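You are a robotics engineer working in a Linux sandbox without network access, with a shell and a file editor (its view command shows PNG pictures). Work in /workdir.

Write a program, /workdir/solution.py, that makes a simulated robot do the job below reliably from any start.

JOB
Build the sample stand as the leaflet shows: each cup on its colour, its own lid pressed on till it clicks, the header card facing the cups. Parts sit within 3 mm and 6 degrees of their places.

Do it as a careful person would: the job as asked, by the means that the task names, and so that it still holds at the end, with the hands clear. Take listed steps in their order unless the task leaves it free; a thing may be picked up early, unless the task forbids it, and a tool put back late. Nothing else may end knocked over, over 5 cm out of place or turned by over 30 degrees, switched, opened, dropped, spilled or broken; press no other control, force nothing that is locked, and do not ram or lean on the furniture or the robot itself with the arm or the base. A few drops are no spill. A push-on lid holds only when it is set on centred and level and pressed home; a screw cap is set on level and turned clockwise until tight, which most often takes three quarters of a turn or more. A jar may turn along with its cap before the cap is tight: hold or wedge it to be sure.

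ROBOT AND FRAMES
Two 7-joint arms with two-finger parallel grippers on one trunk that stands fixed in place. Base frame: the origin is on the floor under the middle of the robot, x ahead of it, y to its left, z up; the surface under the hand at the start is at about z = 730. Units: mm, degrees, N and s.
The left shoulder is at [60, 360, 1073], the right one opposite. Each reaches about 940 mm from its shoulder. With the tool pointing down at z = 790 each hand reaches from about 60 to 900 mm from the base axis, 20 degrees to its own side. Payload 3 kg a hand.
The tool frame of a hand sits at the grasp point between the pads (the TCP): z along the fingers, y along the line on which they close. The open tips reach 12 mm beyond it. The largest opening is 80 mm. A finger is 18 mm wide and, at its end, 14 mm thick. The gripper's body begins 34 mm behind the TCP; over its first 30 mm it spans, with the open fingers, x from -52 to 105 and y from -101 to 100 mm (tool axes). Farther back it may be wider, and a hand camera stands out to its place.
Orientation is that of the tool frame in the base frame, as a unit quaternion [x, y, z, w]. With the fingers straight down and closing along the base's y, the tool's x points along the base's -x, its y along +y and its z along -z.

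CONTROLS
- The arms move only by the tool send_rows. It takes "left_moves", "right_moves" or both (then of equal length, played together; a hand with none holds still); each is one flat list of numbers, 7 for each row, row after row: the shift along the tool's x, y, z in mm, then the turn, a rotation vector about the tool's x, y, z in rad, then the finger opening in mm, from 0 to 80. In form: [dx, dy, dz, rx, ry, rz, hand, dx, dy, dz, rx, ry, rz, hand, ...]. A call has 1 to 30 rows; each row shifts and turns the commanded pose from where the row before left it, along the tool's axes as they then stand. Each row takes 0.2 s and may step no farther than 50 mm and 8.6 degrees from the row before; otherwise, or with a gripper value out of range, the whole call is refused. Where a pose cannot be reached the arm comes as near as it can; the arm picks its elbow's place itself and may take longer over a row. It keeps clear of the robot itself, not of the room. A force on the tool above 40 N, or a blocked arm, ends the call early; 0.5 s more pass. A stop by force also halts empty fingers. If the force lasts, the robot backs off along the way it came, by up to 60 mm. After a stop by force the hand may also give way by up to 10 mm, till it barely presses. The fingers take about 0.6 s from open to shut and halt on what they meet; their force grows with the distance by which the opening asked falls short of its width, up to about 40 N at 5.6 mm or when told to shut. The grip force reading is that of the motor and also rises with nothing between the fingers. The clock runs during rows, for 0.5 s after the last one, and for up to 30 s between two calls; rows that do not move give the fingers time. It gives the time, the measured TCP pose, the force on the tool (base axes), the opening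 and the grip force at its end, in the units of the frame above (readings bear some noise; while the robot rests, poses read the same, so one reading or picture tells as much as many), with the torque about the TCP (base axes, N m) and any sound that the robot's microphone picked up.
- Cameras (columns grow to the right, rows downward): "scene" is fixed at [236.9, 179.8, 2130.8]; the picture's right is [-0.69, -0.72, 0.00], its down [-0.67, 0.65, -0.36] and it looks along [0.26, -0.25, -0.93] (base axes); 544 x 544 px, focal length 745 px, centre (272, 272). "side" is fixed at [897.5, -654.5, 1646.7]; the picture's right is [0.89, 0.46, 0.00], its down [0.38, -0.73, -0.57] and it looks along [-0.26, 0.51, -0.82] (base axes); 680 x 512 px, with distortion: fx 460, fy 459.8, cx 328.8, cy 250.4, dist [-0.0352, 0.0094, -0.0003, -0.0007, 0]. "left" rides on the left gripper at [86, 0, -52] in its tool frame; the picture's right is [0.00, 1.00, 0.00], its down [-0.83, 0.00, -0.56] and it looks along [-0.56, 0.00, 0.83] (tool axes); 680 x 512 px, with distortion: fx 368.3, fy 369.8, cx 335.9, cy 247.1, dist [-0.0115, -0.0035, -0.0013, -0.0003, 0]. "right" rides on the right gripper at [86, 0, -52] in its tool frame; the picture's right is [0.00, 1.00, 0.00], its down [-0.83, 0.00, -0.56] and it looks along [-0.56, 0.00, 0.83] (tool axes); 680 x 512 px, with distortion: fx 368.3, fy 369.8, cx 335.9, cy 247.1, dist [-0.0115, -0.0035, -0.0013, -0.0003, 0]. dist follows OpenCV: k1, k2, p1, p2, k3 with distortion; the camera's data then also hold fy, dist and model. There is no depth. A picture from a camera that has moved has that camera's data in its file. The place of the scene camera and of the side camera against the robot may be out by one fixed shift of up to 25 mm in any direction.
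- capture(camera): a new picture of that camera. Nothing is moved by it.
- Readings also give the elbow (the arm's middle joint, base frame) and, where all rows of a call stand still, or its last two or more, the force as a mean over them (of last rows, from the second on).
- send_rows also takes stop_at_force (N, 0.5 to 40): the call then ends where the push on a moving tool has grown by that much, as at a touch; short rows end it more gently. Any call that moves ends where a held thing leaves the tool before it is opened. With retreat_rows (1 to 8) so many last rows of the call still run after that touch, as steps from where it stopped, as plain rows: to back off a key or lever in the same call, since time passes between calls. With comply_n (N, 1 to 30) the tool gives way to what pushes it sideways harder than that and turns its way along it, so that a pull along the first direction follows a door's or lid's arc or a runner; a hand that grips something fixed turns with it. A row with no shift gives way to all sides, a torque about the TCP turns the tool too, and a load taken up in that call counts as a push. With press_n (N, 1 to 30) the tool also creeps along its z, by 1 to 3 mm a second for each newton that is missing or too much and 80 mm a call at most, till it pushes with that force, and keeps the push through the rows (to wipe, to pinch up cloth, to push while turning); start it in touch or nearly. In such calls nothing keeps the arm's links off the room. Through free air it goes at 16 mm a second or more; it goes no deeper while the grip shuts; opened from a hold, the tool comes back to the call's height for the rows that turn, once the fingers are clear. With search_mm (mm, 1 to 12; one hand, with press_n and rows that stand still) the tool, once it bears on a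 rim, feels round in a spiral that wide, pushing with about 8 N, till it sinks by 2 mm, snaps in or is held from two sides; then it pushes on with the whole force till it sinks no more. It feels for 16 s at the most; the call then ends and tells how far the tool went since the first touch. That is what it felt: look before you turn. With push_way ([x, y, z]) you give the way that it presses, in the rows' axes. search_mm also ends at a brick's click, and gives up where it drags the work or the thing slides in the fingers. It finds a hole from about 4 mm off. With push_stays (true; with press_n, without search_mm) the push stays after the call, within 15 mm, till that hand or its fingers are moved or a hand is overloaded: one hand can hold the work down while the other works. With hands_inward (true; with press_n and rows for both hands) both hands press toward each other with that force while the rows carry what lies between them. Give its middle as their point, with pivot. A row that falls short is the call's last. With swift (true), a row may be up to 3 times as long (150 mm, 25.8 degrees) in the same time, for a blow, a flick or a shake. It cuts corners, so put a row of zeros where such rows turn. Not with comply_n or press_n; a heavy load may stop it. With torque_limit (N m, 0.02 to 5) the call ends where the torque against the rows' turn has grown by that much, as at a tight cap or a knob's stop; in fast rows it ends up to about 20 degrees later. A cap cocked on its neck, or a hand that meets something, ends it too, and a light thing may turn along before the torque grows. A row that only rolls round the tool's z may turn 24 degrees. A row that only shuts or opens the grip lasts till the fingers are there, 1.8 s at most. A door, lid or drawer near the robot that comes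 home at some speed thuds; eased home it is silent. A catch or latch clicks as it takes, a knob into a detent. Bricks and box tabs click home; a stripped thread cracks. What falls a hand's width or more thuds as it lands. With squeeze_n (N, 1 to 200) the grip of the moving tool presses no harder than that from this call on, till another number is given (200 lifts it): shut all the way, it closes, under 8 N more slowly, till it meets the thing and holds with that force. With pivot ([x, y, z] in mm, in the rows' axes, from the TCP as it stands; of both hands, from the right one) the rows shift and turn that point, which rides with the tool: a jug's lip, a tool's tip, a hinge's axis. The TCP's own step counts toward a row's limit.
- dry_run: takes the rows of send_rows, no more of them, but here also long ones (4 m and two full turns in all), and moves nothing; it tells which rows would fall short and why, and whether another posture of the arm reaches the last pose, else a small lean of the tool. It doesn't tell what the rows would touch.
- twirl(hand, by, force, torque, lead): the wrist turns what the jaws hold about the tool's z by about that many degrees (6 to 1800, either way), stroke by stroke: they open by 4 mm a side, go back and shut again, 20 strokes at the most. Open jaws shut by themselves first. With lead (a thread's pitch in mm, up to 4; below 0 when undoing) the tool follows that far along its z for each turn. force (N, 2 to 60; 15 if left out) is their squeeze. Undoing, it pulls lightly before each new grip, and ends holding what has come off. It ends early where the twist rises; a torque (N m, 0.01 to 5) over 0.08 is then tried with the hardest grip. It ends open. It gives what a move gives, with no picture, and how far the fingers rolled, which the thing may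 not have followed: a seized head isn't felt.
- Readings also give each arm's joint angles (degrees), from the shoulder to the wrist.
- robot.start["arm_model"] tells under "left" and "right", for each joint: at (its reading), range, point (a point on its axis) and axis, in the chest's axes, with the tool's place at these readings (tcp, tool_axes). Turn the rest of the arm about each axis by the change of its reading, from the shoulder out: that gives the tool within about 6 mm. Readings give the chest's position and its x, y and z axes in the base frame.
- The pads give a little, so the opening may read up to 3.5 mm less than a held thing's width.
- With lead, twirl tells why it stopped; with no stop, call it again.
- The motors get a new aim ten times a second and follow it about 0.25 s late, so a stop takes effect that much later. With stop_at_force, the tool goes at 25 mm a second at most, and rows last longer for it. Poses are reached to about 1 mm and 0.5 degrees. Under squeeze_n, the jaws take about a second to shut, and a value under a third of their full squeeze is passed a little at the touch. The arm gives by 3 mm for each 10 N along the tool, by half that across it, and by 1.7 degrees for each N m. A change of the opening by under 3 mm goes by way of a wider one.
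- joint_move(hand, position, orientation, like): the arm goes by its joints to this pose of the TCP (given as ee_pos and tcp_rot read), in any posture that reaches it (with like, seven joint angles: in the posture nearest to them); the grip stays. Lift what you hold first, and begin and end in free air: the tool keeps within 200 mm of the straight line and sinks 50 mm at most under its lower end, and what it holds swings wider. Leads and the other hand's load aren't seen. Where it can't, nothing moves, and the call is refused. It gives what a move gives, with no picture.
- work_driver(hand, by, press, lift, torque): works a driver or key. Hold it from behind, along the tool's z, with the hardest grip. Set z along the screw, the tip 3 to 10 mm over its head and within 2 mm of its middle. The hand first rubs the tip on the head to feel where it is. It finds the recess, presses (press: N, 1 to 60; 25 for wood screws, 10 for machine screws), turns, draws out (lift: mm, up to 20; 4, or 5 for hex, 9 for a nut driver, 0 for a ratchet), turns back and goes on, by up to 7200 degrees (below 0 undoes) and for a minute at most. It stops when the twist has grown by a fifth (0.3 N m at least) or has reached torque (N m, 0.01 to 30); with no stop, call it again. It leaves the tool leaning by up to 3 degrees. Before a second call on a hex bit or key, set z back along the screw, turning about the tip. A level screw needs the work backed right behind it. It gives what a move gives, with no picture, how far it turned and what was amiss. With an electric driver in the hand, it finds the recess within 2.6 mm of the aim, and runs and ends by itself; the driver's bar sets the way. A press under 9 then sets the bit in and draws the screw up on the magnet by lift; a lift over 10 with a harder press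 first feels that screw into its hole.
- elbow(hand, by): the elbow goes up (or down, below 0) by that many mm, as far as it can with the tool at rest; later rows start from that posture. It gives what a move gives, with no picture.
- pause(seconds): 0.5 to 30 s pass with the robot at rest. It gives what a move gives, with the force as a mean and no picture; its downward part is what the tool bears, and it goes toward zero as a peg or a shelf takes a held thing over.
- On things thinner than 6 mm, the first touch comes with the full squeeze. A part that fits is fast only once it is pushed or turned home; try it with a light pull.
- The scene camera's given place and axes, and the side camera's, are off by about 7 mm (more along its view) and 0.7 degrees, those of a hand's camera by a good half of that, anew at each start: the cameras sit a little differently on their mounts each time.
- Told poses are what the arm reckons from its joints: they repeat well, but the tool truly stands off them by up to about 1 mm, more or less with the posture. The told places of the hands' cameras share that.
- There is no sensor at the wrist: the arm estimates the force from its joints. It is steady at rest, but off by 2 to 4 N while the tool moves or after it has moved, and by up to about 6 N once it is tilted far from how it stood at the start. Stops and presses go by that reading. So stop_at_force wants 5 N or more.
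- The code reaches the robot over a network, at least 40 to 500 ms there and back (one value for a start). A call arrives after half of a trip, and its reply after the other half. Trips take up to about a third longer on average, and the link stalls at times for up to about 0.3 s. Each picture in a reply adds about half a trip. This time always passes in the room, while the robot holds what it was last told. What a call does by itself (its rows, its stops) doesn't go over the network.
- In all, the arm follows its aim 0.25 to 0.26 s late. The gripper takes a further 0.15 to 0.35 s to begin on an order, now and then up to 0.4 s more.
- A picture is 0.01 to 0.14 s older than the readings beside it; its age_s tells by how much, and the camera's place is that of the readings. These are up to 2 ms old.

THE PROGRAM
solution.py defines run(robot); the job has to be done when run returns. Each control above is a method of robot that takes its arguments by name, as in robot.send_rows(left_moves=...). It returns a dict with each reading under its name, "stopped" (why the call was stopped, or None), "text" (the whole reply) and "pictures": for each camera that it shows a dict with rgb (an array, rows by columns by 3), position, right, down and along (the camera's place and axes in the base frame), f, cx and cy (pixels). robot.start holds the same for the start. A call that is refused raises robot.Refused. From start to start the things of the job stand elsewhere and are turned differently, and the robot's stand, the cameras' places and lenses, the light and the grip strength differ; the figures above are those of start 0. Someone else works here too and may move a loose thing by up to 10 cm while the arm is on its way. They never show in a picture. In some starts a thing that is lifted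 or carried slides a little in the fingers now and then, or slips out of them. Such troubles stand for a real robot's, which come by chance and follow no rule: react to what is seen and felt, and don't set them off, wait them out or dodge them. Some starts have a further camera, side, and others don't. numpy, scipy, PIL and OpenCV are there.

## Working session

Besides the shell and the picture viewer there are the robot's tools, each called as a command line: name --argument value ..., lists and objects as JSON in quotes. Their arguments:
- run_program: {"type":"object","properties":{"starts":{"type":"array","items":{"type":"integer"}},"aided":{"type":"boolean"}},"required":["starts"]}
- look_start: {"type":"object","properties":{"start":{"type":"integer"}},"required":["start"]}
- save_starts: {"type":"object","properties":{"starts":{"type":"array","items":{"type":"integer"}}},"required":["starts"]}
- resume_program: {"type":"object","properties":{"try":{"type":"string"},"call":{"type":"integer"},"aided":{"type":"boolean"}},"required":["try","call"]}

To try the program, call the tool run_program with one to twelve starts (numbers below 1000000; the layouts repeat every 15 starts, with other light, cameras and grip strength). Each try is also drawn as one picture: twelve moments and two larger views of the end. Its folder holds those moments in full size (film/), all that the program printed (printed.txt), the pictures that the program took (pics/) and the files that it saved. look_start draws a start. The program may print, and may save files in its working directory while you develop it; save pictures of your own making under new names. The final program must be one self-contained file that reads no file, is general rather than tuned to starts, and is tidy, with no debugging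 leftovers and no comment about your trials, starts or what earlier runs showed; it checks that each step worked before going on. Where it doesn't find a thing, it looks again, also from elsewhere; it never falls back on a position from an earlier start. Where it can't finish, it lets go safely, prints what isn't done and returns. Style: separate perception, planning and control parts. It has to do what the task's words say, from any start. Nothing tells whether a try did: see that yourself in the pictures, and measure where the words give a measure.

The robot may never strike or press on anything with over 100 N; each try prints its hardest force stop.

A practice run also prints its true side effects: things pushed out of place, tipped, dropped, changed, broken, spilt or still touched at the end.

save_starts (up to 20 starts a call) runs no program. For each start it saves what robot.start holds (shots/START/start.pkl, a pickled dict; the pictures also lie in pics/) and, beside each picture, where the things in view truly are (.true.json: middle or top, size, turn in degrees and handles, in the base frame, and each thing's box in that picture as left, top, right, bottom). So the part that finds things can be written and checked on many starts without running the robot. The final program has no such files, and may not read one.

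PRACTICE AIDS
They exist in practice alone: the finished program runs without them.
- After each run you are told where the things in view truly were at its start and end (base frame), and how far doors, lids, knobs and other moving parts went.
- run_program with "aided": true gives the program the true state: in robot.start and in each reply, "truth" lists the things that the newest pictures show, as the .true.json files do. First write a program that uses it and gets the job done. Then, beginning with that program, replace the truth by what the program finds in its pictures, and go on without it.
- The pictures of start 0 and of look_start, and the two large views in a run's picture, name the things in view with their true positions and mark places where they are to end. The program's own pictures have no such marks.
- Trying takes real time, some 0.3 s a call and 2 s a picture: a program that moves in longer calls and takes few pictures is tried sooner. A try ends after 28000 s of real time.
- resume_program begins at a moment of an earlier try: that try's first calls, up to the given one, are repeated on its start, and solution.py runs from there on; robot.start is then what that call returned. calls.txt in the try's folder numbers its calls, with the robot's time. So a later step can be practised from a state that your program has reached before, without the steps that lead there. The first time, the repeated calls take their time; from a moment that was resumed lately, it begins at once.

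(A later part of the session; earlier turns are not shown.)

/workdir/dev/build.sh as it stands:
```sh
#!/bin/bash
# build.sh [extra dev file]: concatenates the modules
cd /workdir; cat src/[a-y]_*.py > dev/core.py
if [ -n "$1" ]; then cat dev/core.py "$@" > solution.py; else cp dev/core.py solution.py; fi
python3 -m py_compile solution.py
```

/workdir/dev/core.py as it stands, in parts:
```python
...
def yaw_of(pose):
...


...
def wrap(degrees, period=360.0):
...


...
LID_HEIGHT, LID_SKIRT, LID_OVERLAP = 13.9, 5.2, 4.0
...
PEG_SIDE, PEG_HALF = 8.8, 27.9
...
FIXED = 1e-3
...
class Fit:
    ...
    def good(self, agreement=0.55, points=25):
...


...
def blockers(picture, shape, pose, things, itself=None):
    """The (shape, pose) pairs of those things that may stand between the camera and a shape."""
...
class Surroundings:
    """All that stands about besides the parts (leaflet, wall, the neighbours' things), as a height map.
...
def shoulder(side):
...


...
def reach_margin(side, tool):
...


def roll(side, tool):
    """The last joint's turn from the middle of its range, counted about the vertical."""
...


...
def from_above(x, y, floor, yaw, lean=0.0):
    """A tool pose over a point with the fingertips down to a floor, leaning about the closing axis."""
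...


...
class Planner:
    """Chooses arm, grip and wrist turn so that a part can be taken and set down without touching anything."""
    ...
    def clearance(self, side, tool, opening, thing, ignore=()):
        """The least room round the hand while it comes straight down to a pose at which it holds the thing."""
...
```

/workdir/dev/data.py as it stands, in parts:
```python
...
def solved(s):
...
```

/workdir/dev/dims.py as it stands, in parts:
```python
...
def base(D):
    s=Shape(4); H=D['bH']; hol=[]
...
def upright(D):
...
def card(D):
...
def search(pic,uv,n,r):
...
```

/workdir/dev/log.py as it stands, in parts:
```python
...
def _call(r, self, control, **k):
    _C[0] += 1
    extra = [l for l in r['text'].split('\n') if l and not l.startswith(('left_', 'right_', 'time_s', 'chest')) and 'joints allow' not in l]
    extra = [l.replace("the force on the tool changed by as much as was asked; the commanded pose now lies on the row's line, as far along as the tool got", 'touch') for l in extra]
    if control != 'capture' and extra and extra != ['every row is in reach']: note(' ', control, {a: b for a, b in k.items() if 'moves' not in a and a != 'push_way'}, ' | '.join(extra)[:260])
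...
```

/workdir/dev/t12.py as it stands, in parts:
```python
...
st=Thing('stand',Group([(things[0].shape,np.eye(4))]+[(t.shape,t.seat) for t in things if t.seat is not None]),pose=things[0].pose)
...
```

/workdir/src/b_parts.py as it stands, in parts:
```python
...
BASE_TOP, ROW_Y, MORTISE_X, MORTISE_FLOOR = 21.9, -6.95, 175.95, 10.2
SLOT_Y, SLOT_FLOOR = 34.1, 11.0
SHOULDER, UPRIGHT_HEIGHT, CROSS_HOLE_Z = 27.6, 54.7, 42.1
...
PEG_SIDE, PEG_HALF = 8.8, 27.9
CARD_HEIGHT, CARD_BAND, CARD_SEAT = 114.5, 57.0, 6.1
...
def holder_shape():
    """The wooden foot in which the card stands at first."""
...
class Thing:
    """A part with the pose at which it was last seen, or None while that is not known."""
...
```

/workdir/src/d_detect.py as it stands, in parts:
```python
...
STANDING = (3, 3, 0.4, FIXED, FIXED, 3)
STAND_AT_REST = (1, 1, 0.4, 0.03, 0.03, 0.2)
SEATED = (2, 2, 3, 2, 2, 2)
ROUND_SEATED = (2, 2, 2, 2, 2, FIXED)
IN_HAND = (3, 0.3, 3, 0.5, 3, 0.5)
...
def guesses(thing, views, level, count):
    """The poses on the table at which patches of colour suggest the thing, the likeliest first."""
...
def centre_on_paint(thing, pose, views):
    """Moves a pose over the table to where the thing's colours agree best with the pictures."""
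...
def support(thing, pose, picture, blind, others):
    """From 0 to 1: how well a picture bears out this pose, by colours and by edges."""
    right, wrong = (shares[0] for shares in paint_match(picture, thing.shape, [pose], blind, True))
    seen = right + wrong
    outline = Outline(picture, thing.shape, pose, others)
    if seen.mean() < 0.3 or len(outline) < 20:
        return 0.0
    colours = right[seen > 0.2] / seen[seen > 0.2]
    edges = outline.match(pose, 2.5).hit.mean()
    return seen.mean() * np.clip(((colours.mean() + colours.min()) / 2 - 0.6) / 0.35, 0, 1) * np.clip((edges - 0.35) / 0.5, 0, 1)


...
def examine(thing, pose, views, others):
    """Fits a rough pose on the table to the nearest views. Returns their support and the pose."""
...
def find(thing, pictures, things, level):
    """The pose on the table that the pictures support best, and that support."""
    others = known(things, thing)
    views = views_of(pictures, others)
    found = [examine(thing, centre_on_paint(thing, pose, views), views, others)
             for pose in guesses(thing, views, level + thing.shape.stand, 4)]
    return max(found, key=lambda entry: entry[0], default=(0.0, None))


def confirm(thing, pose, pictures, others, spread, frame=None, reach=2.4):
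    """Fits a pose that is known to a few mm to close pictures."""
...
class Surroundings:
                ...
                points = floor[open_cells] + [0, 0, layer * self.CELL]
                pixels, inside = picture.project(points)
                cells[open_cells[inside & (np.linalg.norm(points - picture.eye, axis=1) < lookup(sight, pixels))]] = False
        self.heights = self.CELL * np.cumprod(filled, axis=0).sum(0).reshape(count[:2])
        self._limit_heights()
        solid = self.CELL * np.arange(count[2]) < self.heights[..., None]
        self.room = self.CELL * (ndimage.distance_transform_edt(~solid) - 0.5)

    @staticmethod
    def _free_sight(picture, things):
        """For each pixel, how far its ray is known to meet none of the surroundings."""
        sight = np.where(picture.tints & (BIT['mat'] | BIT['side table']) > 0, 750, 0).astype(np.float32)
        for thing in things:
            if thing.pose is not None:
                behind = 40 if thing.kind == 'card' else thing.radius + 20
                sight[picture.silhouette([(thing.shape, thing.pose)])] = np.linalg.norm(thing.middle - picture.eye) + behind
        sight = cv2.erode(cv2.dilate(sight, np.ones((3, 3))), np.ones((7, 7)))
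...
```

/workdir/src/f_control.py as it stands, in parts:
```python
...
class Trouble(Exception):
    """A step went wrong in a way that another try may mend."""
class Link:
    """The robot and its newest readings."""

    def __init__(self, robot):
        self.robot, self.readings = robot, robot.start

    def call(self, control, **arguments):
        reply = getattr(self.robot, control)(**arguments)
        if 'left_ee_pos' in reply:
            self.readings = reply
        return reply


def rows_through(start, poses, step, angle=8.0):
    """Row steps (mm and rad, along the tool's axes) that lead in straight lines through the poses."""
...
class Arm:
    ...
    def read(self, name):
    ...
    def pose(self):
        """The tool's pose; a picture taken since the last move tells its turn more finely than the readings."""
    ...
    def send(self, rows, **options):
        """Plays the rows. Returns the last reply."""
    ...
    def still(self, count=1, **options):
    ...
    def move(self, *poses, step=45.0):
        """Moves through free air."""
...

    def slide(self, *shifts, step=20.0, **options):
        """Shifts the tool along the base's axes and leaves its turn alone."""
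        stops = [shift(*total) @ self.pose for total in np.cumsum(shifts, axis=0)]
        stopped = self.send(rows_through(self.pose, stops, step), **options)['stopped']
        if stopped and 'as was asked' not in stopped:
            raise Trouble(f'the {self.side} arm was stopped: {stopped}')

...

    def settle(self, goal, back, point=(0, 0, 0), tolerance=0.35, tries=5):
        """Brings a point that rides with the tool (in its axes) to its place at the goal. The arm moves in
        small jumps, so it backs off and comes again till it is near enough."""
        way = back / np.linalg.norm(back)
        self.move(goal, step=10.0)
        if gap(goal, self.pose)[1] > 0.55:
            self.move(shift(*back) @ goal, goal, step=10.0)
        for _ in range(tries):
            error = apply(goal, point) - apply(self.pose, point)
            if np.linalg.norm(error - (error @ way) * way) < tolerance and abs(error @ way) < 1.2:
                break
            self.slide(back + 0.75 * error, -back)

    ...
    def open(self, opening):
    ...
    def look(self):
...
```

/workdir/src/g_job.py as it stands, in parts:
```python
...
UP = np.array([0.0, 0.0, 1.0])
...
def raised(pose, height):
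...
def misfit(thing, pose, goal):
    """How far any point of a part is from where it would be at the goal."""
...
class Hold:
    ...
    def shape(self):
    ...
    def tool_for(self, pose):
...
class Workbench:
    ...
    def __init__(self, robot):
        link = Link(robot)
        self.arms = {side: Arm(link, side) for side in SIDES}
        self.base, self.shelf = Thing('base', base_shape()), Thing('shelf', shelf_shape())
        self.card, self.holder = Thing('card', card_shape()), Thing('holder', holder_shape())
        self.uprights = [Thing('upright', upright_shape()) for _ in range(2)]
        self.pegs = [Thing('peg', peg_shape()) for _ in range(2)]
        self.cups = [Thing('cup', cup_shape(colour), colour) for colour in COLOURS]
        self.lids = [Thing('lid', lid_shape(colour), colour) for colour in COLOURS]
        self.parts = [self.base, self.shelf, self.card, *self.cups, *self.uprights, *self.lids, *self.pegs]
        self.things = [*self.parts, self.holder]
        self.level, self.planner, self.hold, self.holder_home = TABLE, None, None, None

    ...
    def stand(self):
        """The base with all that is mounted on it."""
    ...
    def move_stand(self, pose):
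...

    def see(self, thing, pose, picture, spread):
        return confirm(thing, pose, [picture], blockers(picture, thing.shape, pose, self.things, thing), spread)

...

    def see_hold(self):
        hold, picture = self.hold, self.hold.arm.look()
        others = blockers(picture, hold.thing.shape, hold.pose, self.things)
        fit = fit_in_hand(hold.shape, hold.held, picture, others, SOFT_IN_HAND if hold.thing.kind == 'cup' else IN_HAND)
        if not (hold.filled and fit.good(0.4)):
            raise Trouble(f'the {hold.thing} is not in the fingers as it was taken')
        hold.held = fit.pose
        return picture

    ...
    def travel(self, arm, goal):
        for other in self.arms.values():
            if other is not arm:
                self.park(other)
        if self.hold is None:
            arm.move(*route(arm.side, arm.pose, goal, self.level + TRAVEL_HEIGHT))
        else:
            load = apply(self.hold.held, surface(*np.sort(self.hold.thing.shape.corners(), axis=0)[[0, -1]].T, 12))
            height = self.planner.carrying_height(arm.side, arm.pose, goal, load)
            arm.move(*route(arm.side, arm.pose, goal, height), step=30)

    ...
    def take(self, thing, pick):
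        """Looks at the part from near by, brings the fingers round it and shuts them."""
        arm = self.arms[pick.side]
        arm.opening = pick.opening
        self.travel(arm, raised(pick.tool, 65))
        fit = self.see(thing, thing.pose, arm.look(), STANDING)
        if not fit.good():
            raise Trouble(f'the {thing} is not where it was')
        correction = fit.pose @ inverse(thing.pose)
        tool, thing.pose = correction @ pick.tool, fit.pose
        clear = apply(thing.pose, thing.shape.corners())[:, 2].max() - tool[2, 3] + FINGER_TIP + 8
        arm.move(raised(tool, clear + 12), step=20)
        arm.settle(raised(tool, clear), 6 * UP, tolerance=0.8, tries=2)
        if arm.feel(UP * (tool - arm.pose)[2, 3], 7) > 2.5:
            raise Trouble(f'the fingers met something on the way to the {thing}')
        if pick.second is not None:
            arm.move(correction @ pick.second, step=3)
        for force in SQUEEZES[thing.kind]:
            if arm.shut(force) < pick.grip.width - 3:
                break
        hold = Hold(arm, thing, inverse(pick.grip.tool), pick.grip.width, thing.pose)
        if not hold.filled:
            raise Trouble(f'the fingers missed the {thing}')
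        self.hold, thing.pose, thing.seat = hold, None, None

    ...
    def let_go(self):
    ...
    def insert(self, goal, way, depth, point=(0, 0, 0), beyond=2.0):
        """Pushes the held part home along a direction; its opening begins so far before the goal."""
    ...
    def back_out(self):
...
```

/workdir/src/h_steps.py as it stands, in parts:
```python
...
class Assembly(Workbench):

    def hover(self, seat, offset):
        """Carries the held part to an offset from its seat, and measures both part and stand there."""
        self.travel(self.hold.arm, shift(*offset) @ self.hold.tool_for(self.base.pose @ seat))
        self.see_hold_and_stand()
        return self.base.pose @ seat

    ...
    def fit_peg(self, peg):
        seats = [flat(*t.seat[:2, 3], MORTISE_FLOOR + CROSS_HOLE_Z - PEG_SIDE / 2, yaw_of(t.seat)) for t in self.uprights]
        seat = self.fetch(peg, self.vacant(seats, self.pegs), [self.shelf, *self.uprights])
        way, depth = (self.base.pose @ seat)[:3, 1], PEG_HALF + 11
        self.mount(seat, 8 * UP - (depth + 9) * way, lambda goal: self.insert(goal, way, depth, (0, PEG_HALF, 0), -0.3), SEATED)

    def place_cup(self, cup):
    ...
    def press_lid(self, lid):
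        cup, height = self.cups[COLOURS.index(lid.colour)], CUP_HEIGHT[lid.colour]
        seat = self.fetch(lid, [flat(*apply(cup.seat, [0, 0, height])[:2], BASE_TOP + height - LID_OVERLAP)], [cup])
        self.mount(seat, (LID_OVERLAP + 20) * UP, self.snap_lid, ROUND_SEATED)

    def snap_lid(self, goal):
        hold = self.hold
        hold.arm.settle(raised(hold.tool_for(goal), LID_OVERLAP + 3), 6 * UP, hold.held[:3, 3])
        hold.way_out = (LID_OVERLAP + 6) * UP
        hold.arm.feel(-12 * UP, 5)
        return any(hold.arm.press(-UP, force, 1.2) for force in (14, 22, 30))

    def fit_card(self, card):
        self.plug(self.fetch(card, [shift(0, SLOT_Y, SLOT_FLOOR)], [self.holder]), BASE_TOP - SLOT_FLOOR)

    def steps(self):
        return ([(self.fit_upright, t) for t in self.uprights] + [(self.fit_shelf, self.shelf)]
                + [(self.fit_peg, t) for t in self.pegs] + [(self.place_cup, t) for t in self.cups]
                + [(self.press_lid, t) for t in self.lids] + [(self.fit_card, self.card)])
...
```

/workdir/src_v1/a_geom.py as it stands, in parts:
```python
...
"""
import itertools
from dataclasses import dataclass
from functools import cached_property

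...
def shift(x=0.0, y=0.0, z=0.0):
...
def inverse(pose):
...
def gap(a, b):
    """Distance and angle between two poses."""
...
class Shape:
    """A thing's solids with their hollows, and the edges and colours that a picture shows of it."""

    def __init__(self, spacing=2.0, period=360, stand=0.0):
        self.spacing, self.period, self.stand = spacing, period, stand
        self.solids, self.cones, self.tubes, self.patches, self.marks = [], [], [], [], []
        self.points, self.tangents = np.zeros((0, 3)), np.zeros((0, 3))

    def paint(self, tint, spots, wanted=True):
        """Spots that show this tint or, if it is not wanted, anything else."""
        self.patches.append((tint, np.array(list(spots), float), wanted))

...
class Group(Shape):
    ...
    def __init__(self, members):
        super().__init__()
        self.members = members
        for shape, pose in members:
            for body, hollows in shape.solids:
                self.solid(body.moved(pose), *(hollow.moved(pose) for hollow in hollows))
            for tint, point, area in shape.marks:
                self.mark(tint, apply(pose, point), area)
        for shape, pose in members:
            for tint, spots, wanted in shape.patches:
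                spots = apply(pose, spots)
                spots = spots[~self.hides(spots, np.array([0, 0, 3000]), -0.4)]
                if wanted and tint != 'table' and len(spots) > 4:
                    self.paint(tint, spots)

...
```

View /tmp/v.png

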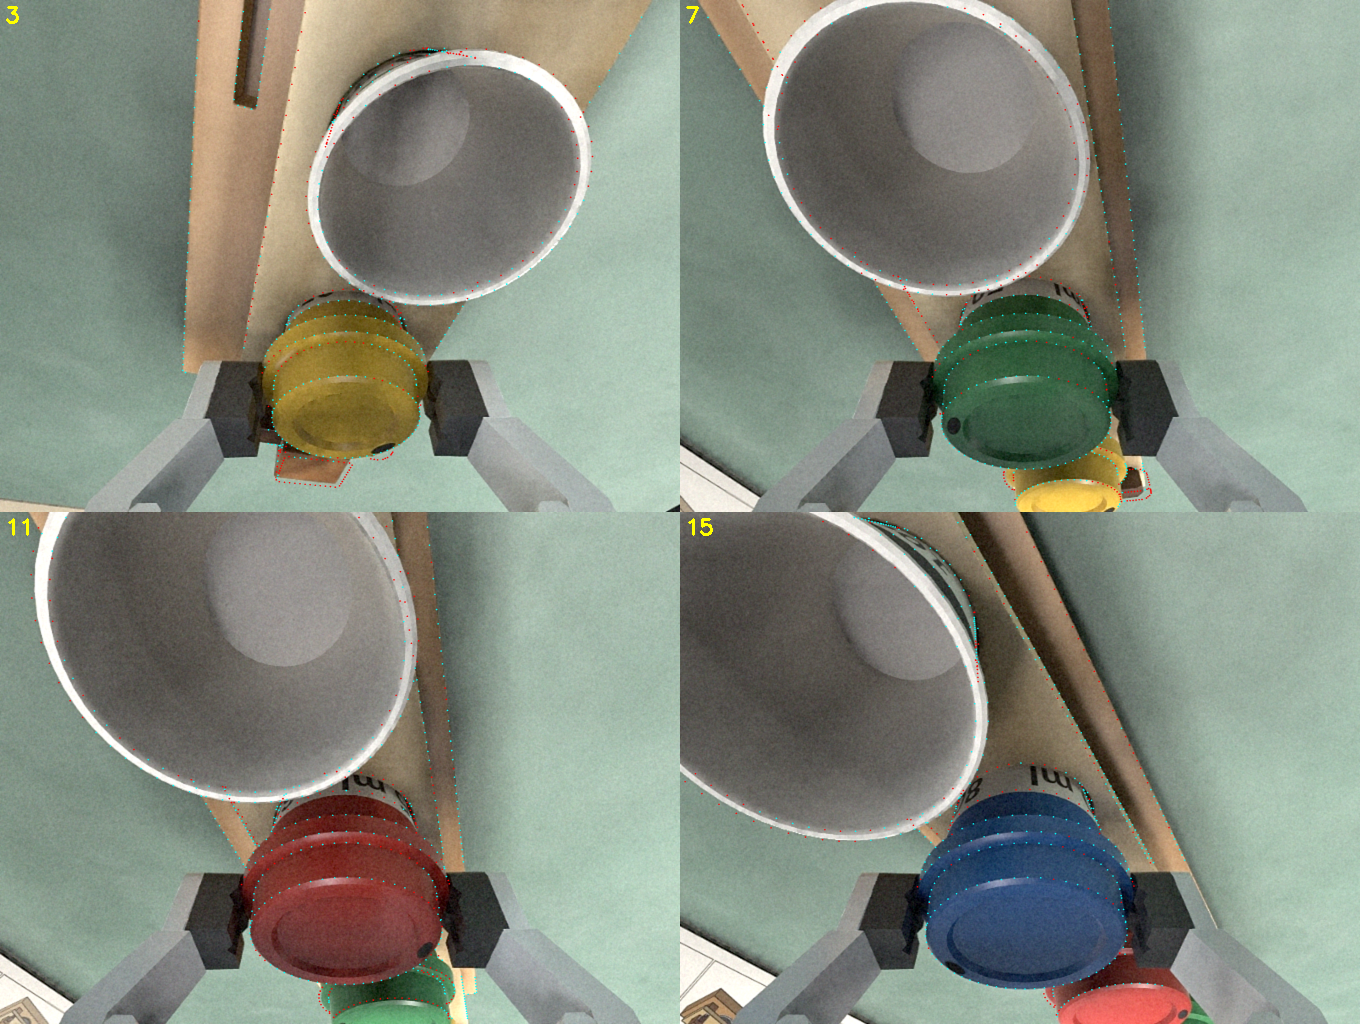

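```bash
cd /workdir; cat > dev/ed.py <<'EOF'
def sub(p, a, b, n=1):
    p='/workdir/'+p; s=open(p).read(); assert a in s, (p, a); open(p,'w').write(s.replace(a,b) if n==0 else s.replace(a,b,n))
def between(p, a, b, new):
    p='/workdir/'+p; s=open(p).read(); i=s.index(a); j=s.index(b,i) if b else len(s); open(p,'w').write(s[:i]+new+s[j:])
EOF
cd dev; python3 - <<'EOF'
from ed import *
sub('src/f_control.py', "self.robot, self.readings = robot, robot.start", "self.robot, self.readings, self.snaps = robot, robot.start, 0")
sub('src/f_control.py', '"""The robot and its newest readings."""', '"""The robot, its newest readings, and a count of the snaps and clicks that it has heard."""')
sub('src/f_control.py', "            self.readings = reply\n", "            self.readings = reply\n        self.snaps += bool(re.search('heard:.*(snap|click)', reply['text']))\n")
sub('src/a_geom.py', "import itertools\n", "import itertools\nimport re\n")
between('src/f_control.py', "    def slide(", "    def settle(", '''    def shift_rows(self, shifts, step):
        return rows_through(self.pose, [shift(*total) @ self.pose for total in np.cumsum(shifts, axis=0)], step)

    def slide(self, *shifts, step=20.0, **options):
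        """Shifts the tool along the base's axes and leaves its turn alone."""
        stopped = self.send(self.shift_rows(shifts, step), **options)['stopped']
        if stopped:
            raise Trouble(f'the {self.side} arm was stopped: {stopped}')

    def feel(self, way, force=6.0, step=3.0):
        """Moves slowly by a shift or till it touches. Returns how far short it stopped."""
        goal = self.pose[:3, 3] + way
        self.send(self.shift_rows([way], step), stop_at_force=force)
        return (goal - self.pose[:3, 3]) @ way / np.linalg.norm(way)

    def press(self, way, force, seconds=0.6, **options):
        """Pushes in a direction with a force."""
        self.still(round(seconds / 0.2), press_n=force, push_way=(way @ self.pose[:3, :3]).tolist(), **options)

''')
sub('src/a_geom.py', "self.spacing, self.period, self.stand = spacing, period, stand\n", "self.spacing, self.period, self.stand = spacing, period, stand\n        self.doubtful = 0.0\n")
sub('src/a_geom.py', "        self.members = members\n", "        self.members, self.doubtful = members, 0.3 if len(members) > 1 else 0.0\n")
sub('src/a_geom.py', '''"""A thing's solids with their hollows, and the edges and colours that a picture shows of it."""''', '''"""A thing's solids with their hollows, and the edges and colours that a picture shows of it.
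    It looks the same after a turn by its period (0 if it is round), and stands so high above the table.
    A doubtful share of its patches of colour may look wrong."""''')
sub('src/d_detect.py', "    return seen.mean() * np.clip(((colours.mean() + colours.min()) / 2 - 0.6) / 0.35, 0, 1) * np.clip((edges - 0.35) / 0.5, 0, 1)",
 "    colours = (colours.mean() + np.quantile(colours, thing.shape.doubtful)) / 2\n    return seen.mean() * np.clip((colours - 0.6) / 0.35, 0, 1) * np.clip((edges - 0.35) / 0.5, 0, 1)")
between('src/d_detect.py', "    found = [examine(thing, centre_on_paint", "    return max(found", '''    poses = [centre_on_paint(thing, pose, views) for pose in guesses(thing, views, level + thing.shape.stand, 4)]
    found = [examine(thing, pose, views, others) for pose in (thing.pose, *poses) if pose is not None]
''')
sub('src/d_detect.py', "SEATED = (2, 2, 3, 2, 2, 2)\n", "PLAY = (0.8, 0.8, FIXED, FIXED, FIXED, 0.5)\nSEATED = (2, 2, 3, 2, 2, 2)\n")
sub('src/g_job.py', "        link = Link(robot)\n        self.arms = {side: Arm(link, side)", "        self.link = Link(robot)\n        self.arms = {side: Arm(self.link, side)")
between('src/g_job.py', "    def see(self", "    def see_hold(self)", '''    def see(self, thing, picture, spread):
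        """Fits a part that is not in the hand to a picture."""
        others = blockers(picture, thing.shape, thing.pose, [] if thing.kind == 'stand' else self.things, thing)
        if self.hold is not None:
            others.append((self.hold.shape, picture.hand @ self.hold.held))
        return confirm(thing, thing.pose, [picture], others, spread)

    def see_stand(self, picture):
        fit = self.see(self.stand(), picture, STAND_AT_REST)
        if not fit.good(0.4):
            raise Trouble('the stand is not where it was')
        self.move_stand(fit.pose)

''')
sub('src/g_job.py', "self.see(thing, thing.pose, arm.look(), STANDING)", "self.see(thing, arm.look(), STANDING)")
sub('src/g_job.py', "        if self.hold is None:\n            arm.move(", "        if np.linalg.norm((goal - arm.pose)[:2, 3]) < 15 and gap(goal, arm.pose)[1] < 10:\n            arm.move(goal, step=15)\n        elif self.hold is None:\n            arm.move(")
between('src/h_steps.py', "    def hover(", "    @staticmethod", '''    def aim(self, seat, receiver):
        """Measures the held part and the stand. Returns the seat, moved by the play of the part that offers it."""
        picture = self.see_hold()
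        self.see_stand(picture)
        if receiver is not None and (fit := self.see(receiver, picture, PLAY)).good():
            before, receiver.pose, receiver.seat = receiver.seat, fit.pose, inverse(self.base.pose) @ fit.pose
            return receiver.seat @ inverse(before) @ seat
        return seat

    def mount(self, seat, offset, set_in, spread, receiver=None):
        """Sets the held part in its seat from an offset, and lets go only when it is seen to sit right."""
        hold, thing = self.hold, self.hold.thing
        for tries_left in (2, 1, 0):
            self.travel(hold.arm, shift(*offset) @ hold.tool_for(self.base.pose @ seat))
            seat = self.aim(seat, receiver)
            doubt = set_in(self.base.pose @ seat)
            self.see_stand(self.see_hold())
            if misfit(thing, hold.pose, self.base.pose @ seat) < 2.5 and not (doubt and tries_left):
                break
            self.back_out()
        else:
            raise Trouble(f'the {thing} does not go into its place')
        self.let_go()
        fit = self.see(thing, hold.arm.look(), spread)
        if not fit.good(0.4) or misfit(thing, fit.pose, self.base.pose @ seat) > 3:
            raise Trouble(f'the {thing} has not stayed in its place')
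        thing.pose, thing.seat = fit.pose, inverse(self.base.pose) @ fit.pose

    def plug(self, seat, depth, spread=SEATED):
        self.mount(seat, (depth + 15) * UP, lambda goal: self.insert(goal, -UP, depth), spread)

''')
sub('src/h_steps.py', "        self.mount(seat, 8 * UP - (depth + 9) * way, lambda goal: self.insert(goal, way, depth, (0, PEG_HALF, 0), -0.3), SEATED)",
 "        self.mount(seat, 8 * UP - (depth + 9) * way, lambda goal: self.insert(goal, way, depth, (0, PEG_HALF, 0), -0.3),\n                   SEATED, min(self.uprights, key=lambda upright: gap(upright.seat, seat)[0]))")
sub('src/h_steps.py', "self.snap_lid, ROUND_SEATED)", "self.snap_lid, ROUND_SEATED, cup)")
between('src/h_steps.py', "    def snap_lid(", "    def fit_card(", '''    def snap_lid(self, goal):
        """Presses ever harder till the lid snaps on. Returns True if no snap was heard."""
        hold, snaps = self.hold, self.link.snaps
        hold.arm.settle(raised(hold.tool_for(goal), LID_OVERLAP + 3), 6 * UP, hold.held[:3, 3])
        hold.way_out = (LID_OVERLAP + 6) * UP
        hold.arm.feel(-10 * UP, 5, step=2)
        for force in (14, 22, 30):
            hold.arm.press(-UP, force, 1.0)
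            if self.link.snaps > snaps:
                return False
        return True

''')
sub('dev/log.py', "and 'joints allow' not in l]", "and 'joints allow' not in l and not l.startswith('stops so far')]")
EOF
cd ..; python3 dev/blob.py runs/020_start8/state_65.pkl > dev/b.py; dev/build.sh dev/log.py dev/b.py dev/x2.py; sed -n '306,309p' runs/020_start8/calls.txt; cd dev; cat >> t12.py <<'EOF'
st.pose=None; print(find(st,pics,[],729.8))
EOF
python3 t12.py | tail -5
```

```text
306 540.9 s send_rows
307 541.2 s capture
308 545.5 s send_rows
309 545.7 s capture
0.4349748621963777 16509
(np.float64(1.7037600787901206), array([[  0.  ,   1.  ,  -0.  , 589.71],
       [ -1.  ,   0.  ,   0.  ,  14.63],
       [  0.  ,   0.  ,   1.  , 729.8 ],
       [  0.  ,   0.  ,   0.  ,   1.  ]]))
```

resume_program --try "020_start8" --call 307

```text
start 8: the program ran to its end; ended at 1158 s after 272 calls; force stops 0; side effects: none; picture: runs/021_start8/film.png
truly, at the start (base frame, mm): sample stand base middle [589.0, 15.0, 741.0], turned -90.0 degrees; holed shelf middle [703.0, -22.0, 734.0], turned -90.0 degrees; wooden upright middle [781.0, 161.0, 758.0], turned -78.0 degrees; dark cross peg middle [782.0, 91.0, 734.0], turned -96.0 degrees; wooden upright middle [658.0, 367.0, 758.0], turned 100.0 degrees; dark cross peg middle [778.0, -195.0, 734.0], turned 178.0 degrees; header card middle [881.0, -260.0, 793.0], turned -85.0 degrees; yellow sample cup middle [645.0, 269.0, 751.0], turned -175.0 degrees; green sample cup middle [431.0, -6.0, 753.0], turned 155.0 degrees; red sample cup middle [863.0, 345.0, 755.0], turned -24.0 degrees; blue sample cup middle [462.0, 263.0, 758.0], turned -75.0 degrees; black sample cup middle [545.0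, 422.0, 762.0], turned -43.0 degrees; yellow cup lid middle [459.0, -282.0, 737.0], turned -125.0 degrees; green cup lid middle [747.0, -324.0, 737.0], turned 67.0 degrees; red cup lid middle [428.0, -196.0, 737.0], turned -117.0 degrees; blue cup lid middle [630.0, -346.0, 737.0], turned 89.0 degrees
truly, at the end (base frame, mm): sample stand base middle [590.0, 15.0, 741.0], turned -90.0 degrees; holed shelf middle [583.0, 15.0, 772.0], turned -90.0 degrees; wooden upright middle [582.0, 191.0, 768.0], turned -90.0 degrees; dark cross peg middle [587.0, -161.0, 781.0], turned -90.0 degrees; wooden upright middle [584.0, -161.0, 768.0], turned 90.0 degrees; dark cross peg middle [583.0, 192.0, 781.0], turned -90.0 degrees; header card middle [624.0, 16.0, 797.0], turned -90.0 degrees; yellow sample cup middle [583.0, 147.0, 773.0], turned -175.0 degrees; green sample cup middle [583.0, 89.0, 775.0], turned 161.0 degrees; red sample cup middle [583.0, 26.0, 777.0], turned -50.0 degrees; blue sample cup middle [584.0, -40.0, 780.0], turned -74.0 degrees; black sample cup middle [584.0, -109.0, 784.0], turned -42.0 degrees; yellow cup lid middle [583.0, 147.0, 797.0], turned -124.0 degrees; green cup lid middle [583.0, 89.0, 802.0], turned 66.0 degrees; red cup lid middle [583.0, 26.0, 805.0], turned -114.0 degrees; blue cup lid middle [584.0, -40.0, 811.0], turned 91.0 degrees
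): touch
[c57 p10 249s]   feel short 12.82 F [-1.3 -1.1  1. ]
[c58 p10 258s]   send_rows {'press_n': 9, 'search_mm': 3} the right tool went since the first touch: [0.5, -0.5, -11.8] | stopped in row 3 (right hand): it sank and bears again, or is held from two sides; the commanded pose is now the measured one
[c58 p10 258s]   press 9 None [623.2  16.4 846.8] F [-1.1 -1.6  1. ] w 4.6
[c59 p11 260s]   hand card agree 0.88/156 moved [-0.09  0.02  0.2  -0.13  0.22  0.07]
[c59 p11 260s]     width 4.6
[c59 p11 260s]   see stand agree 0.70/527 moved [ 0.    0.19  0.01  0.01 -0.    0.01]
[c59 p11 260s]   misfit card 1.82 [ 0.16  0.67 -1.42  0.33 -0.24  0.21]
[c63 p12 270s]   see card agree 0.92/169 moved [ 2.4  -0.08  2.36 -0.27 -1.16 -0.17]
[c63 p12 270s]   misfit card 3.85 [ 2.55  0.58  0.95  0.06 -1.4   0.03]
Trouble: the card has not stayed in its place.
[c93 p26 336s]   find stand 0.32 (array([590. ,  15.6, 729.8]), np.float64(-89.8))
[c93 p26 338s]   find card 0.0 (array([906.7, -32.5, 735.6]), np.float64(-83.1))
[c115 p36 403s]   find stand 0.7 (array([590.2,  15.6, 729.5]), np.float64(-89.7))
[c115 p36 406s]   find card 0.0 (array([913.1, -75.6, 735.4]), np.float64(-88.9))
[c115 p36 409s] STATE 115
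Trouble: the card is not to be seen.
[c145 p50 480s]   find stand 0.31 (array([589.6,  15.7, 729.3]), np.float64(-89.9))
[c145 p50 481s]   find card 0.0 (array([869.7,  46.1, 735.4]), np.float64(65.3))
[c167 p60 546s]   find stand 0.45 (array([590.2,  15.4, 729.3]), np.float64(-89.7))
[c167 p60 548s]   find card 0.0 (array([887.1,  41.1, 735.4]), np.float64(-130.5))
[c167 p60 552s] STATE 167
Trouble: the card is not to be seen.
[c197 p74 622s]   find stand 0.34 (array([589.8,  15.6, 729.4]), np.float64(-89.7))
[c197 p74 623s]   find card 0.0 (array([911.4, -32.2, 735.3]), np.float64(-88.6))
[c219 p84 689s]   find stand 0.57 (array([590.1,  15.5, 729.2]), np.float64(-89.7))
[c219 p84 691s]   find card 0.0 (array([912.4, -56.5, 735.3]), np.float64(-87.7))
[c219 p84 694s] STATE 219
Trouble: the card is not to be seen.
[c249 p98 764s]   find stand 0.26 (array([589.9,  15.4, 729.4]), np.float64(-90.0))
[c249 p98 764s]   find card 0.0 (array([909.5, -43.8, 735.5]), np.float64(-85.4))
[c271 p108 829s]   find stand 0.58 (array([589.9,  15.4, 729.4]), np.float64(-89.7))
[c271 p108 831s]   find card 0.04 (array([912.1, -56. , 735.4]), np.float64(-86.5))
[c271 p108 835s] STATE 271
Trouble: the card is not to be seen.
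Stopped: the card is not to be seen.
Not in place: card.
```

```bash
cd /workdir; cut -c1-220 runs/021_start8/printed.txt | head -62; cd dev; python3 view.py 021_start8 9 10 11 12; grep -h "" ../runs/021_start8/*.txt | grep -i -E "truly, at the end" | tail -1 | cut -c1-100; ls ../runs/021_start8 | grep -v pkl
```

```text
[c0 p0 127s] TAKE blue lid right cost 0.0 at [ 630. -346.  743.] lean 0 roll 13 w 55.8 70  
[c2 p1 131s]   see blue lid agree 0.81/155 moved [-0.04  0.46 -0.04 -0.    0.    0.  ]
[c5 p1 134s]   settle [-0.47  0.18  0.18  0.06 -0.1  -0.05]
[c6 p1 136s]   feel short -0.28 F [-0.4 -1.1  1. ]
[c7 p1 138s]   shut 55.4 18.0
[c10 p2 147s]   hand blue lid agree 0.71/139 moved [ 0.16  0.01 -0.08 -0.01 -0.19 -0.  ]
[c10 p2 147s]     width 55.4
[c10 p2 148s]   see stand agree 0.66/604 moved [-0.38 -0.06  0.11 -0.    0.02  0.13]
[c10 p2 148s]   see blue cup agree 0.79/100 moved [ 0.06  0.03 -0.    0.    0.   -0.  ]
[c14 p2 154s]   settle [ 0.17 -0.    0.45 -0.4   0.11  0.14]
[c15 p2 158s]   send_rows {'stop_at_force': 5} stopped in row 6 (right hand): touch
[c15 p2 158s]   feel short 4.0 F [ 0.  -0.7  1.6]
[c16 p2 163s]   send_rows {'press_n': 14} heard: snap
[c16 p2 163s]   press 14 None [583.9 -39.3 814. ] F [-2.5 -1.6 13.6] w 55.3
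[c17 p3 165s]   hand blue lid agree 0.74/139 moved [ 0.26  0.03 -1.65  0.02 -0.08  0.  ]
[c17 p3 165s]     width 55.3
[c17 p3 166s]   see stand agree 0.65/367 moved [-0.03  0.1  -0.13 -0.    0.01 -0.08]
[c17 p3 166s]   misfit blue lid 0.64 [ 0.49 -0.34 -0.13  0.19 -0.12 -0.01]
[c21 p4 176s]   see blue lid agree 0.78/153 moved [ 0.09  0.01 -0.15  0.03  0.22  0.  ]
[c21 p4 176s]   misfit blue lid 0.8 [ 0.58 -0.33 -0.27  0.22  0.1  -0.01]
[c21 p4 176s] STATE 21
[c21 p4 176s] TAKE black lid right cost 1.6 at [ 584. -245.  743.] lean 0 roll 32 w 59.0 73  
[c23 p5 180s]   see black lid agree 0.78/154 moved [ 0.06  0.48 -0.19 -0.    0.   -0.  ]
[c25 p5 183s]   settle [ 0.28 -0.4   0.63  0.    0.16  0.17]
[c26 p5 184s]   feel short 0.47 F [-1.1 -0.2  0.1]
[c27 p5 187s]   shut 58.5 17.5
[c30 p6 194s]   hand black lid agree 0.81/138 moved [ 0.21  0.02  0.6  -0.1  -0.33  0.  ]
[c30 p6 194s]     width 58.1
[c30 p6 194s]   see stand agree 0.66/677 moved [ 0.08 -0.03  0.13 -0.01  0.01 -0.01]
[c30 p6 194s]   see black cup agree 0.57/110 moved [-0.46 -0.71  0.    0.    0.   -0.  ]
[c35 p6 202s]   settle [ 0.01  0.3   0.46 -0.07  0.21 -0.34]
[c36 p6 205s]   send_rows {'stop_at_force': 5} stopped in row 5 (right hand): touch
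[c36 p6 205s]   feel short 4.2 F [-1.  -0.9  1.1]
[c37 p6 211s]   send_rows {'press_n': 14} heard: snap
[c37 p6 211s]   press 14 None [ 583.7 -107.7  822.2] F [-3.3 -2.9 14. ] w 58.1
[c38 p7 213s]   hand black lid agree 0.71/138 moved [ 0.36  0.01 -2.09  0.01 -0.09  0.  ]
[c38 p7 213s]     width 58.1
[c38 p7 213s]   see stand agree 0.61/516 moved [-0.03  0.11 -0.05 -0.    0.    0.01]
[c38 p7 213s]   misfit black lid 0.57 [-0.14 -0.5  -0.16 -0.06  0.02  0.26]
[c42 p8 222s]   see black lid agree 0.65/153 moved [-0.31 -0.02 -0.3  -0.05  0.16  0.  ]
[c42 p8 222s]   misfit black lid 0.89 [-0.45 -0.52 -0.46 -0.1   0.18  0.26]
[c42 p8 222s] STATE 42
[c42 p8 224s] TAKE card right cost 4.5 at [ 882. -260.  840.] lean 14 roll 43 w 5.0 22  TIP
[c44 p9 228s]   see card agree 0.91/302 moved [-0.79 -0.42 -0.01 -0.   -0.   -0.  ]
[c47 p9 230s]   settle [ 0.47 -0.17  0.77  0.08 -0.14  0.01]
[c48 p9 232s]   feel short 1.09 F [-2.1 -0.4 -0.1]
[c50 p9 235s]   shut 4.6 29.0
[c53 p10 244s]   hand card agree 0.89/168 moved [-0.06 -0.08  2.93  0.23  0.01  0.03]
[c53 p10 244s]     width 4.6
[c53 p10 244s]   see stand agree 0.78/574 moved [-0.   -0.37  0.05  0.01  0.   -0.02]
[c56 p10 248s]   settle [-0.08  0.69 -0.03  0.34  0.15  0.17]
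[c57 p10 249s]   send_rows {'stop_at_force': 6.0} stopped in row 3 (right hand): touch
[c57 p10 249s]   feel short 12.82 F [-1.3 -1.1  1. ]
[c58 p10 258s]   send_rows {'press_n': 9, 'search_mm': 3} the right tool went since the first touch: [0.5, -0.5, -11.8] | stopped in row 3 (right hand): it sank and bears again, or is held from two sides; the commanded p
[c58 p10 258s]   press 9 None [623.2  16.4 846.8] F [-1.1 -1.6  1. ] w 4.6
[c59 p11 260s]   hand card agree 0.88/156 moved [-0.09  0.02  0.2  -0.13  0.22  0.07]
[c59 p11 260s]     width 4.6
[c59 p11 260s]   see stand agree 0.70/527 moved [ 0.    0.19  0.01  0.01 -0.    0.01]
[c59 p11 260s]   misfit card 1.82 [ 0.16  0.67 -1.42  0.33 -0.24  0.21]
[c63 p12 270s]   see card agree 0.92/169 moved [ 2.4  -0.08  2.36 -0.27 -1.16 -0.17]
[c63 p12 270s]   misfit card 3.85 [ 2.55  0.58  0.95  0.06 -1.4   0.03]
Trouble: the card has not stayed in its place.
calls.txt
film
film.png
pics
printed.txt
solution.py
```

View /tmp/v.png

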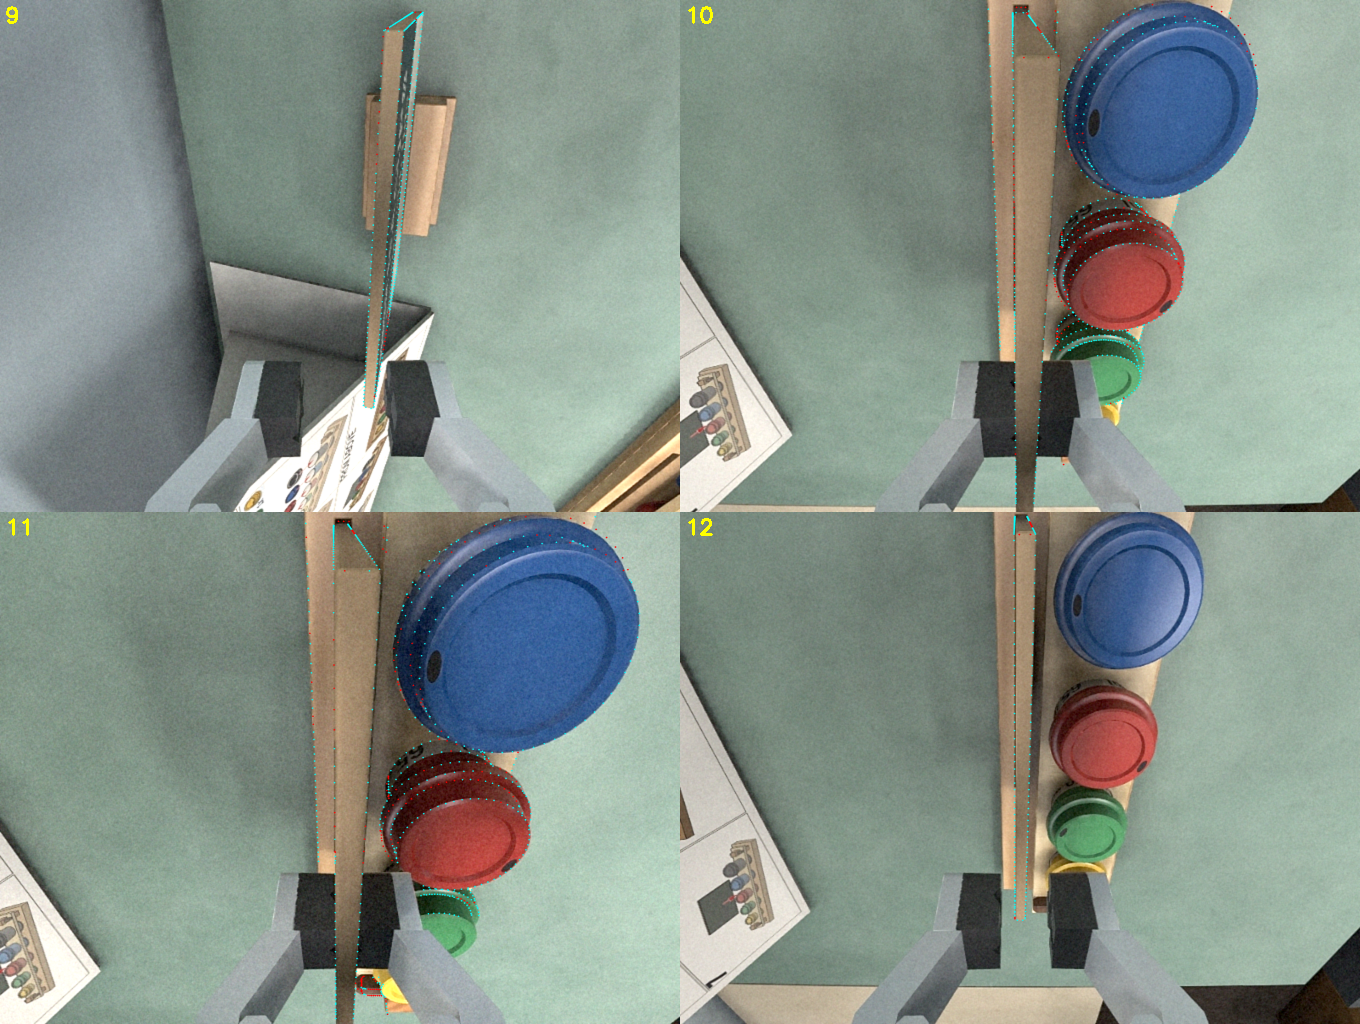

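View /workdir/runs/021_start8/film.png

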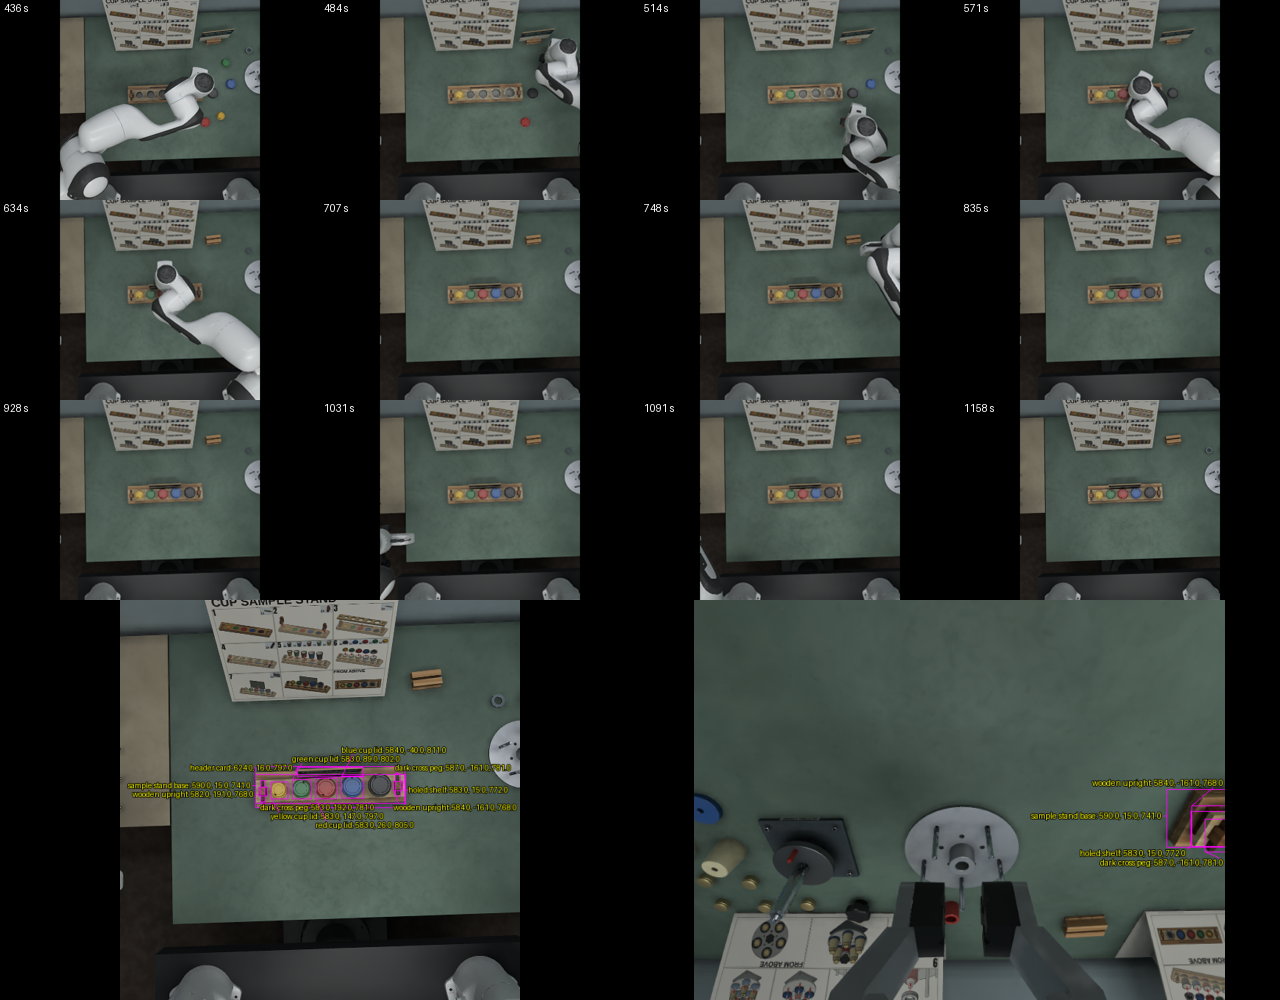

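```bash
cd /workdir; python3 - <<'EOF'
import sys; sys.path.insert(0,'dev')
from ed import *
sub('src/b_parts.py', "SLOT_Y, SLOT_FLOOR = 34.1, 11.0", "SLOT_Y, SLOT_FLOOR = 34.1, 10.0")
EOF
dev/build.sh; cd dev; cat > t13.py <<'EOF'
from data import *
import sys
def margin2(side,tool):
    m=reach_margin(side,tool); ex=max(0,abs(roll(side,tool))-160)
    return m-88*(1-np.cos(np.radians(ex))) if ex<16 else -99
for s in eval(sys.argv[1]):
    cams,pics,things,level=solved(s); holder=Thing('holder',holder_shape(),pose=shift(z=-CARD_SEAT)@things[2].pose); things.append(holder)
    S=Surroundings(pics,things,level); P=Planner(things,S,level); card=things[2]
    pickle.dump((S,[t.pose for t in things],level),open(f'U{s}.pkl','wb'))
    print('==',s,'card',card.pose[:2,3],yaw_of(card.pose))
    for peg in things[15:17]:
        v=peg.pose[:2,3]-shoulder('right')[:2]
        if peg.pose[0,3]<860: continue
        rad=np.degrees(np.arctan2(v[1],v[0])); print(' peg',peg.pose[:2,3],'dist',np.linalg.norm(v).round(),'axis vs radial',wrap(yaw_of(peg.pose)+90-rad,180).round())
        res=[]
        for yaw,lean,y in itertools.product(range(0,360,6),range(-48,49,4),(-22,-12,0,12,22)):
            sk=wrap(yaw-90,180); sl=wrap(yaw,180)
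            if abs(sk)<=42: kind,op='across',PEG_SIDE/np.cos(np.radians(sk))+18*abs(np.tan(np.radians(sk)))+8
            elif abs(sl)<=18 and y==0: kind,op,sk='length',66,sl
            else: continue
            tool=peg.pose@from_above(0,y,0.7,yaw,lean); m=margin2('right',tool)
            if m<0: continue
            c=P.clearance('right',tool,op,peg,[card,holder])
            res.append((min(c,m+4,12)-abs(sk)/12,kind,sk,lean,y,round(m,1),round(c,1),round(roll('right',tool))))
        for r in sorted(res,reverse=True)[:7]: print('   ',r[1:])
EOF
python3 t13.py "[4,6,7,11]"
```

```text
== 4 card [ 834.69 -326.22] -98.62274334976831
 peg [ 924.5  -239.56] dist 873.0 axis vs radial 12.0
    ('across', 18.0, 40, 22, np.float64(22.7), np.float64(3.6), -174)
    ('across', 12.0, 36, 22, np.float64(22.6), np.float64(0.1), 174)
    ('across', 18.0, 40, 12, np.float64(13.3), np.float64(0.2), -174)
    ('across', 24.0, 40, 22, np.float64(20.0), np.float64(0.4), -167)
    ('across', 6.0, 44, 22, np.float64(31.3), np.float64(-1.1), 172)
    ('across', 18.0, 44, 22, np.float64(26.8), np.float64(-1.1), -170)
    ('across', 18.0, 44, 12, np.float64(17.5), np.float64(-1.1), -170)
 peg [ 915.2  -295.26] dist 858.0 axis vs radial 20.0
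    ('across', 0.0, 32, 22, np.float64(35.5), np.float64(15.4), 166)
    ('across', 0.0, 32, 12, np.float64(26.7), np.float64(12.1), 165)
    ('across', 0.0, 28, 22, np.float64(30.0), np.float64(17.5), 164)
    ('across', 0.0, 24, 22, np.float64(23.2), np.float64(14.8), 162)
    ('across', 0.0, 20, 22, np.float64(15.1), np.float64(12.0), 160)
    ('across', 6.0, 32, 22, np.float64(30.3), np.float64(15.4), 174)
    ('across', 6.0, 32, 12, np.float64(21.6), np.float64(15.4), 174)
== 6 card [ 829.68 -329.31] -81.42748696596011
 peg [ 928.64 -303.79] dist 870.0 axis vs radial 54.0
    ('across', -30.0, 32, 22, np.float64(11.3), np.float64(15.4), 173)
    ('across', -36.0, 32, 22, np.float64(16.0), np.float64(15.4), 164)
    ('across', -36.0, 32, 12, np.float64(10.9), np.float64(15.4), 163)
    ('across', -36.0, 28, 22, np.float64(10.3), np.float64(20.4), 162)
    ('across', -18.0, 36, 22, np.float64(8.4), np.float64(10.1), -169)
    ('across', -42.0, 32, 22, np.float64(18.3), np.float64(15.4), 156)
    ('across', -42.0, 32, 12, np.float64(12.9), np.float64(15.4), 155)
== 7 card [ 832.61 -168.73] -79.67601026992982
 peg [ 911.94 -152.05] dist 877.0 axis vs radial -65.0
    ('length', -6.0, 36, 0, np.float64(2.4), np.float64(10.1), 166)
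    ('length', -6.0, 40, 0, np.float64(5.3), np.float64(4.6), 169)
    ('length', -12.0, 40, 0, np.float64(8.0), np.float64(4.2), 159)
    ('length', -12.0, 36, 0, np.float64(4.7), np.float64(1.6), 156)
    ('length', 6.0, 44, 0, np.float64(1.9), np.float64(-1.1), -169)
    ('length', -6.0, 44, 0, np.float64(6.5), np.float64(-1.1), 173)
    ('length', -12.0, 44, 0, np.float64(9.9), np.float64(-1.1), 162)
== 11 card [ 819.9  -321.57] -89.71415204330646
 peg [ 887.16 -270.14] dist 832.0 axis vs radial 37.0
    ('across', 0.0, 32, 22, np.float64(44.7), np.float64(15.4), -171)
    ('across', 0.0, 32, 12, np.float64(37.3), np.float64(15.4), -172)
    ('across', 0.0, 32, 0, np.float64(28.2), np.float64(15.4), -173)
    ('across', 0.0, 32, -12, np.float64(19.1), np.float64(15.4), -174)
    ('across', 0.0, 32, -22, np.float64(11.4), np.float64(15.4), -174)
    ('across', 0.0, 28, 22, np.float64(38.5), np.float64(20.4), -175)
    ('across', 0.0, 28, 12, np.float64(30.9), np.float64(20.4), -175)
```

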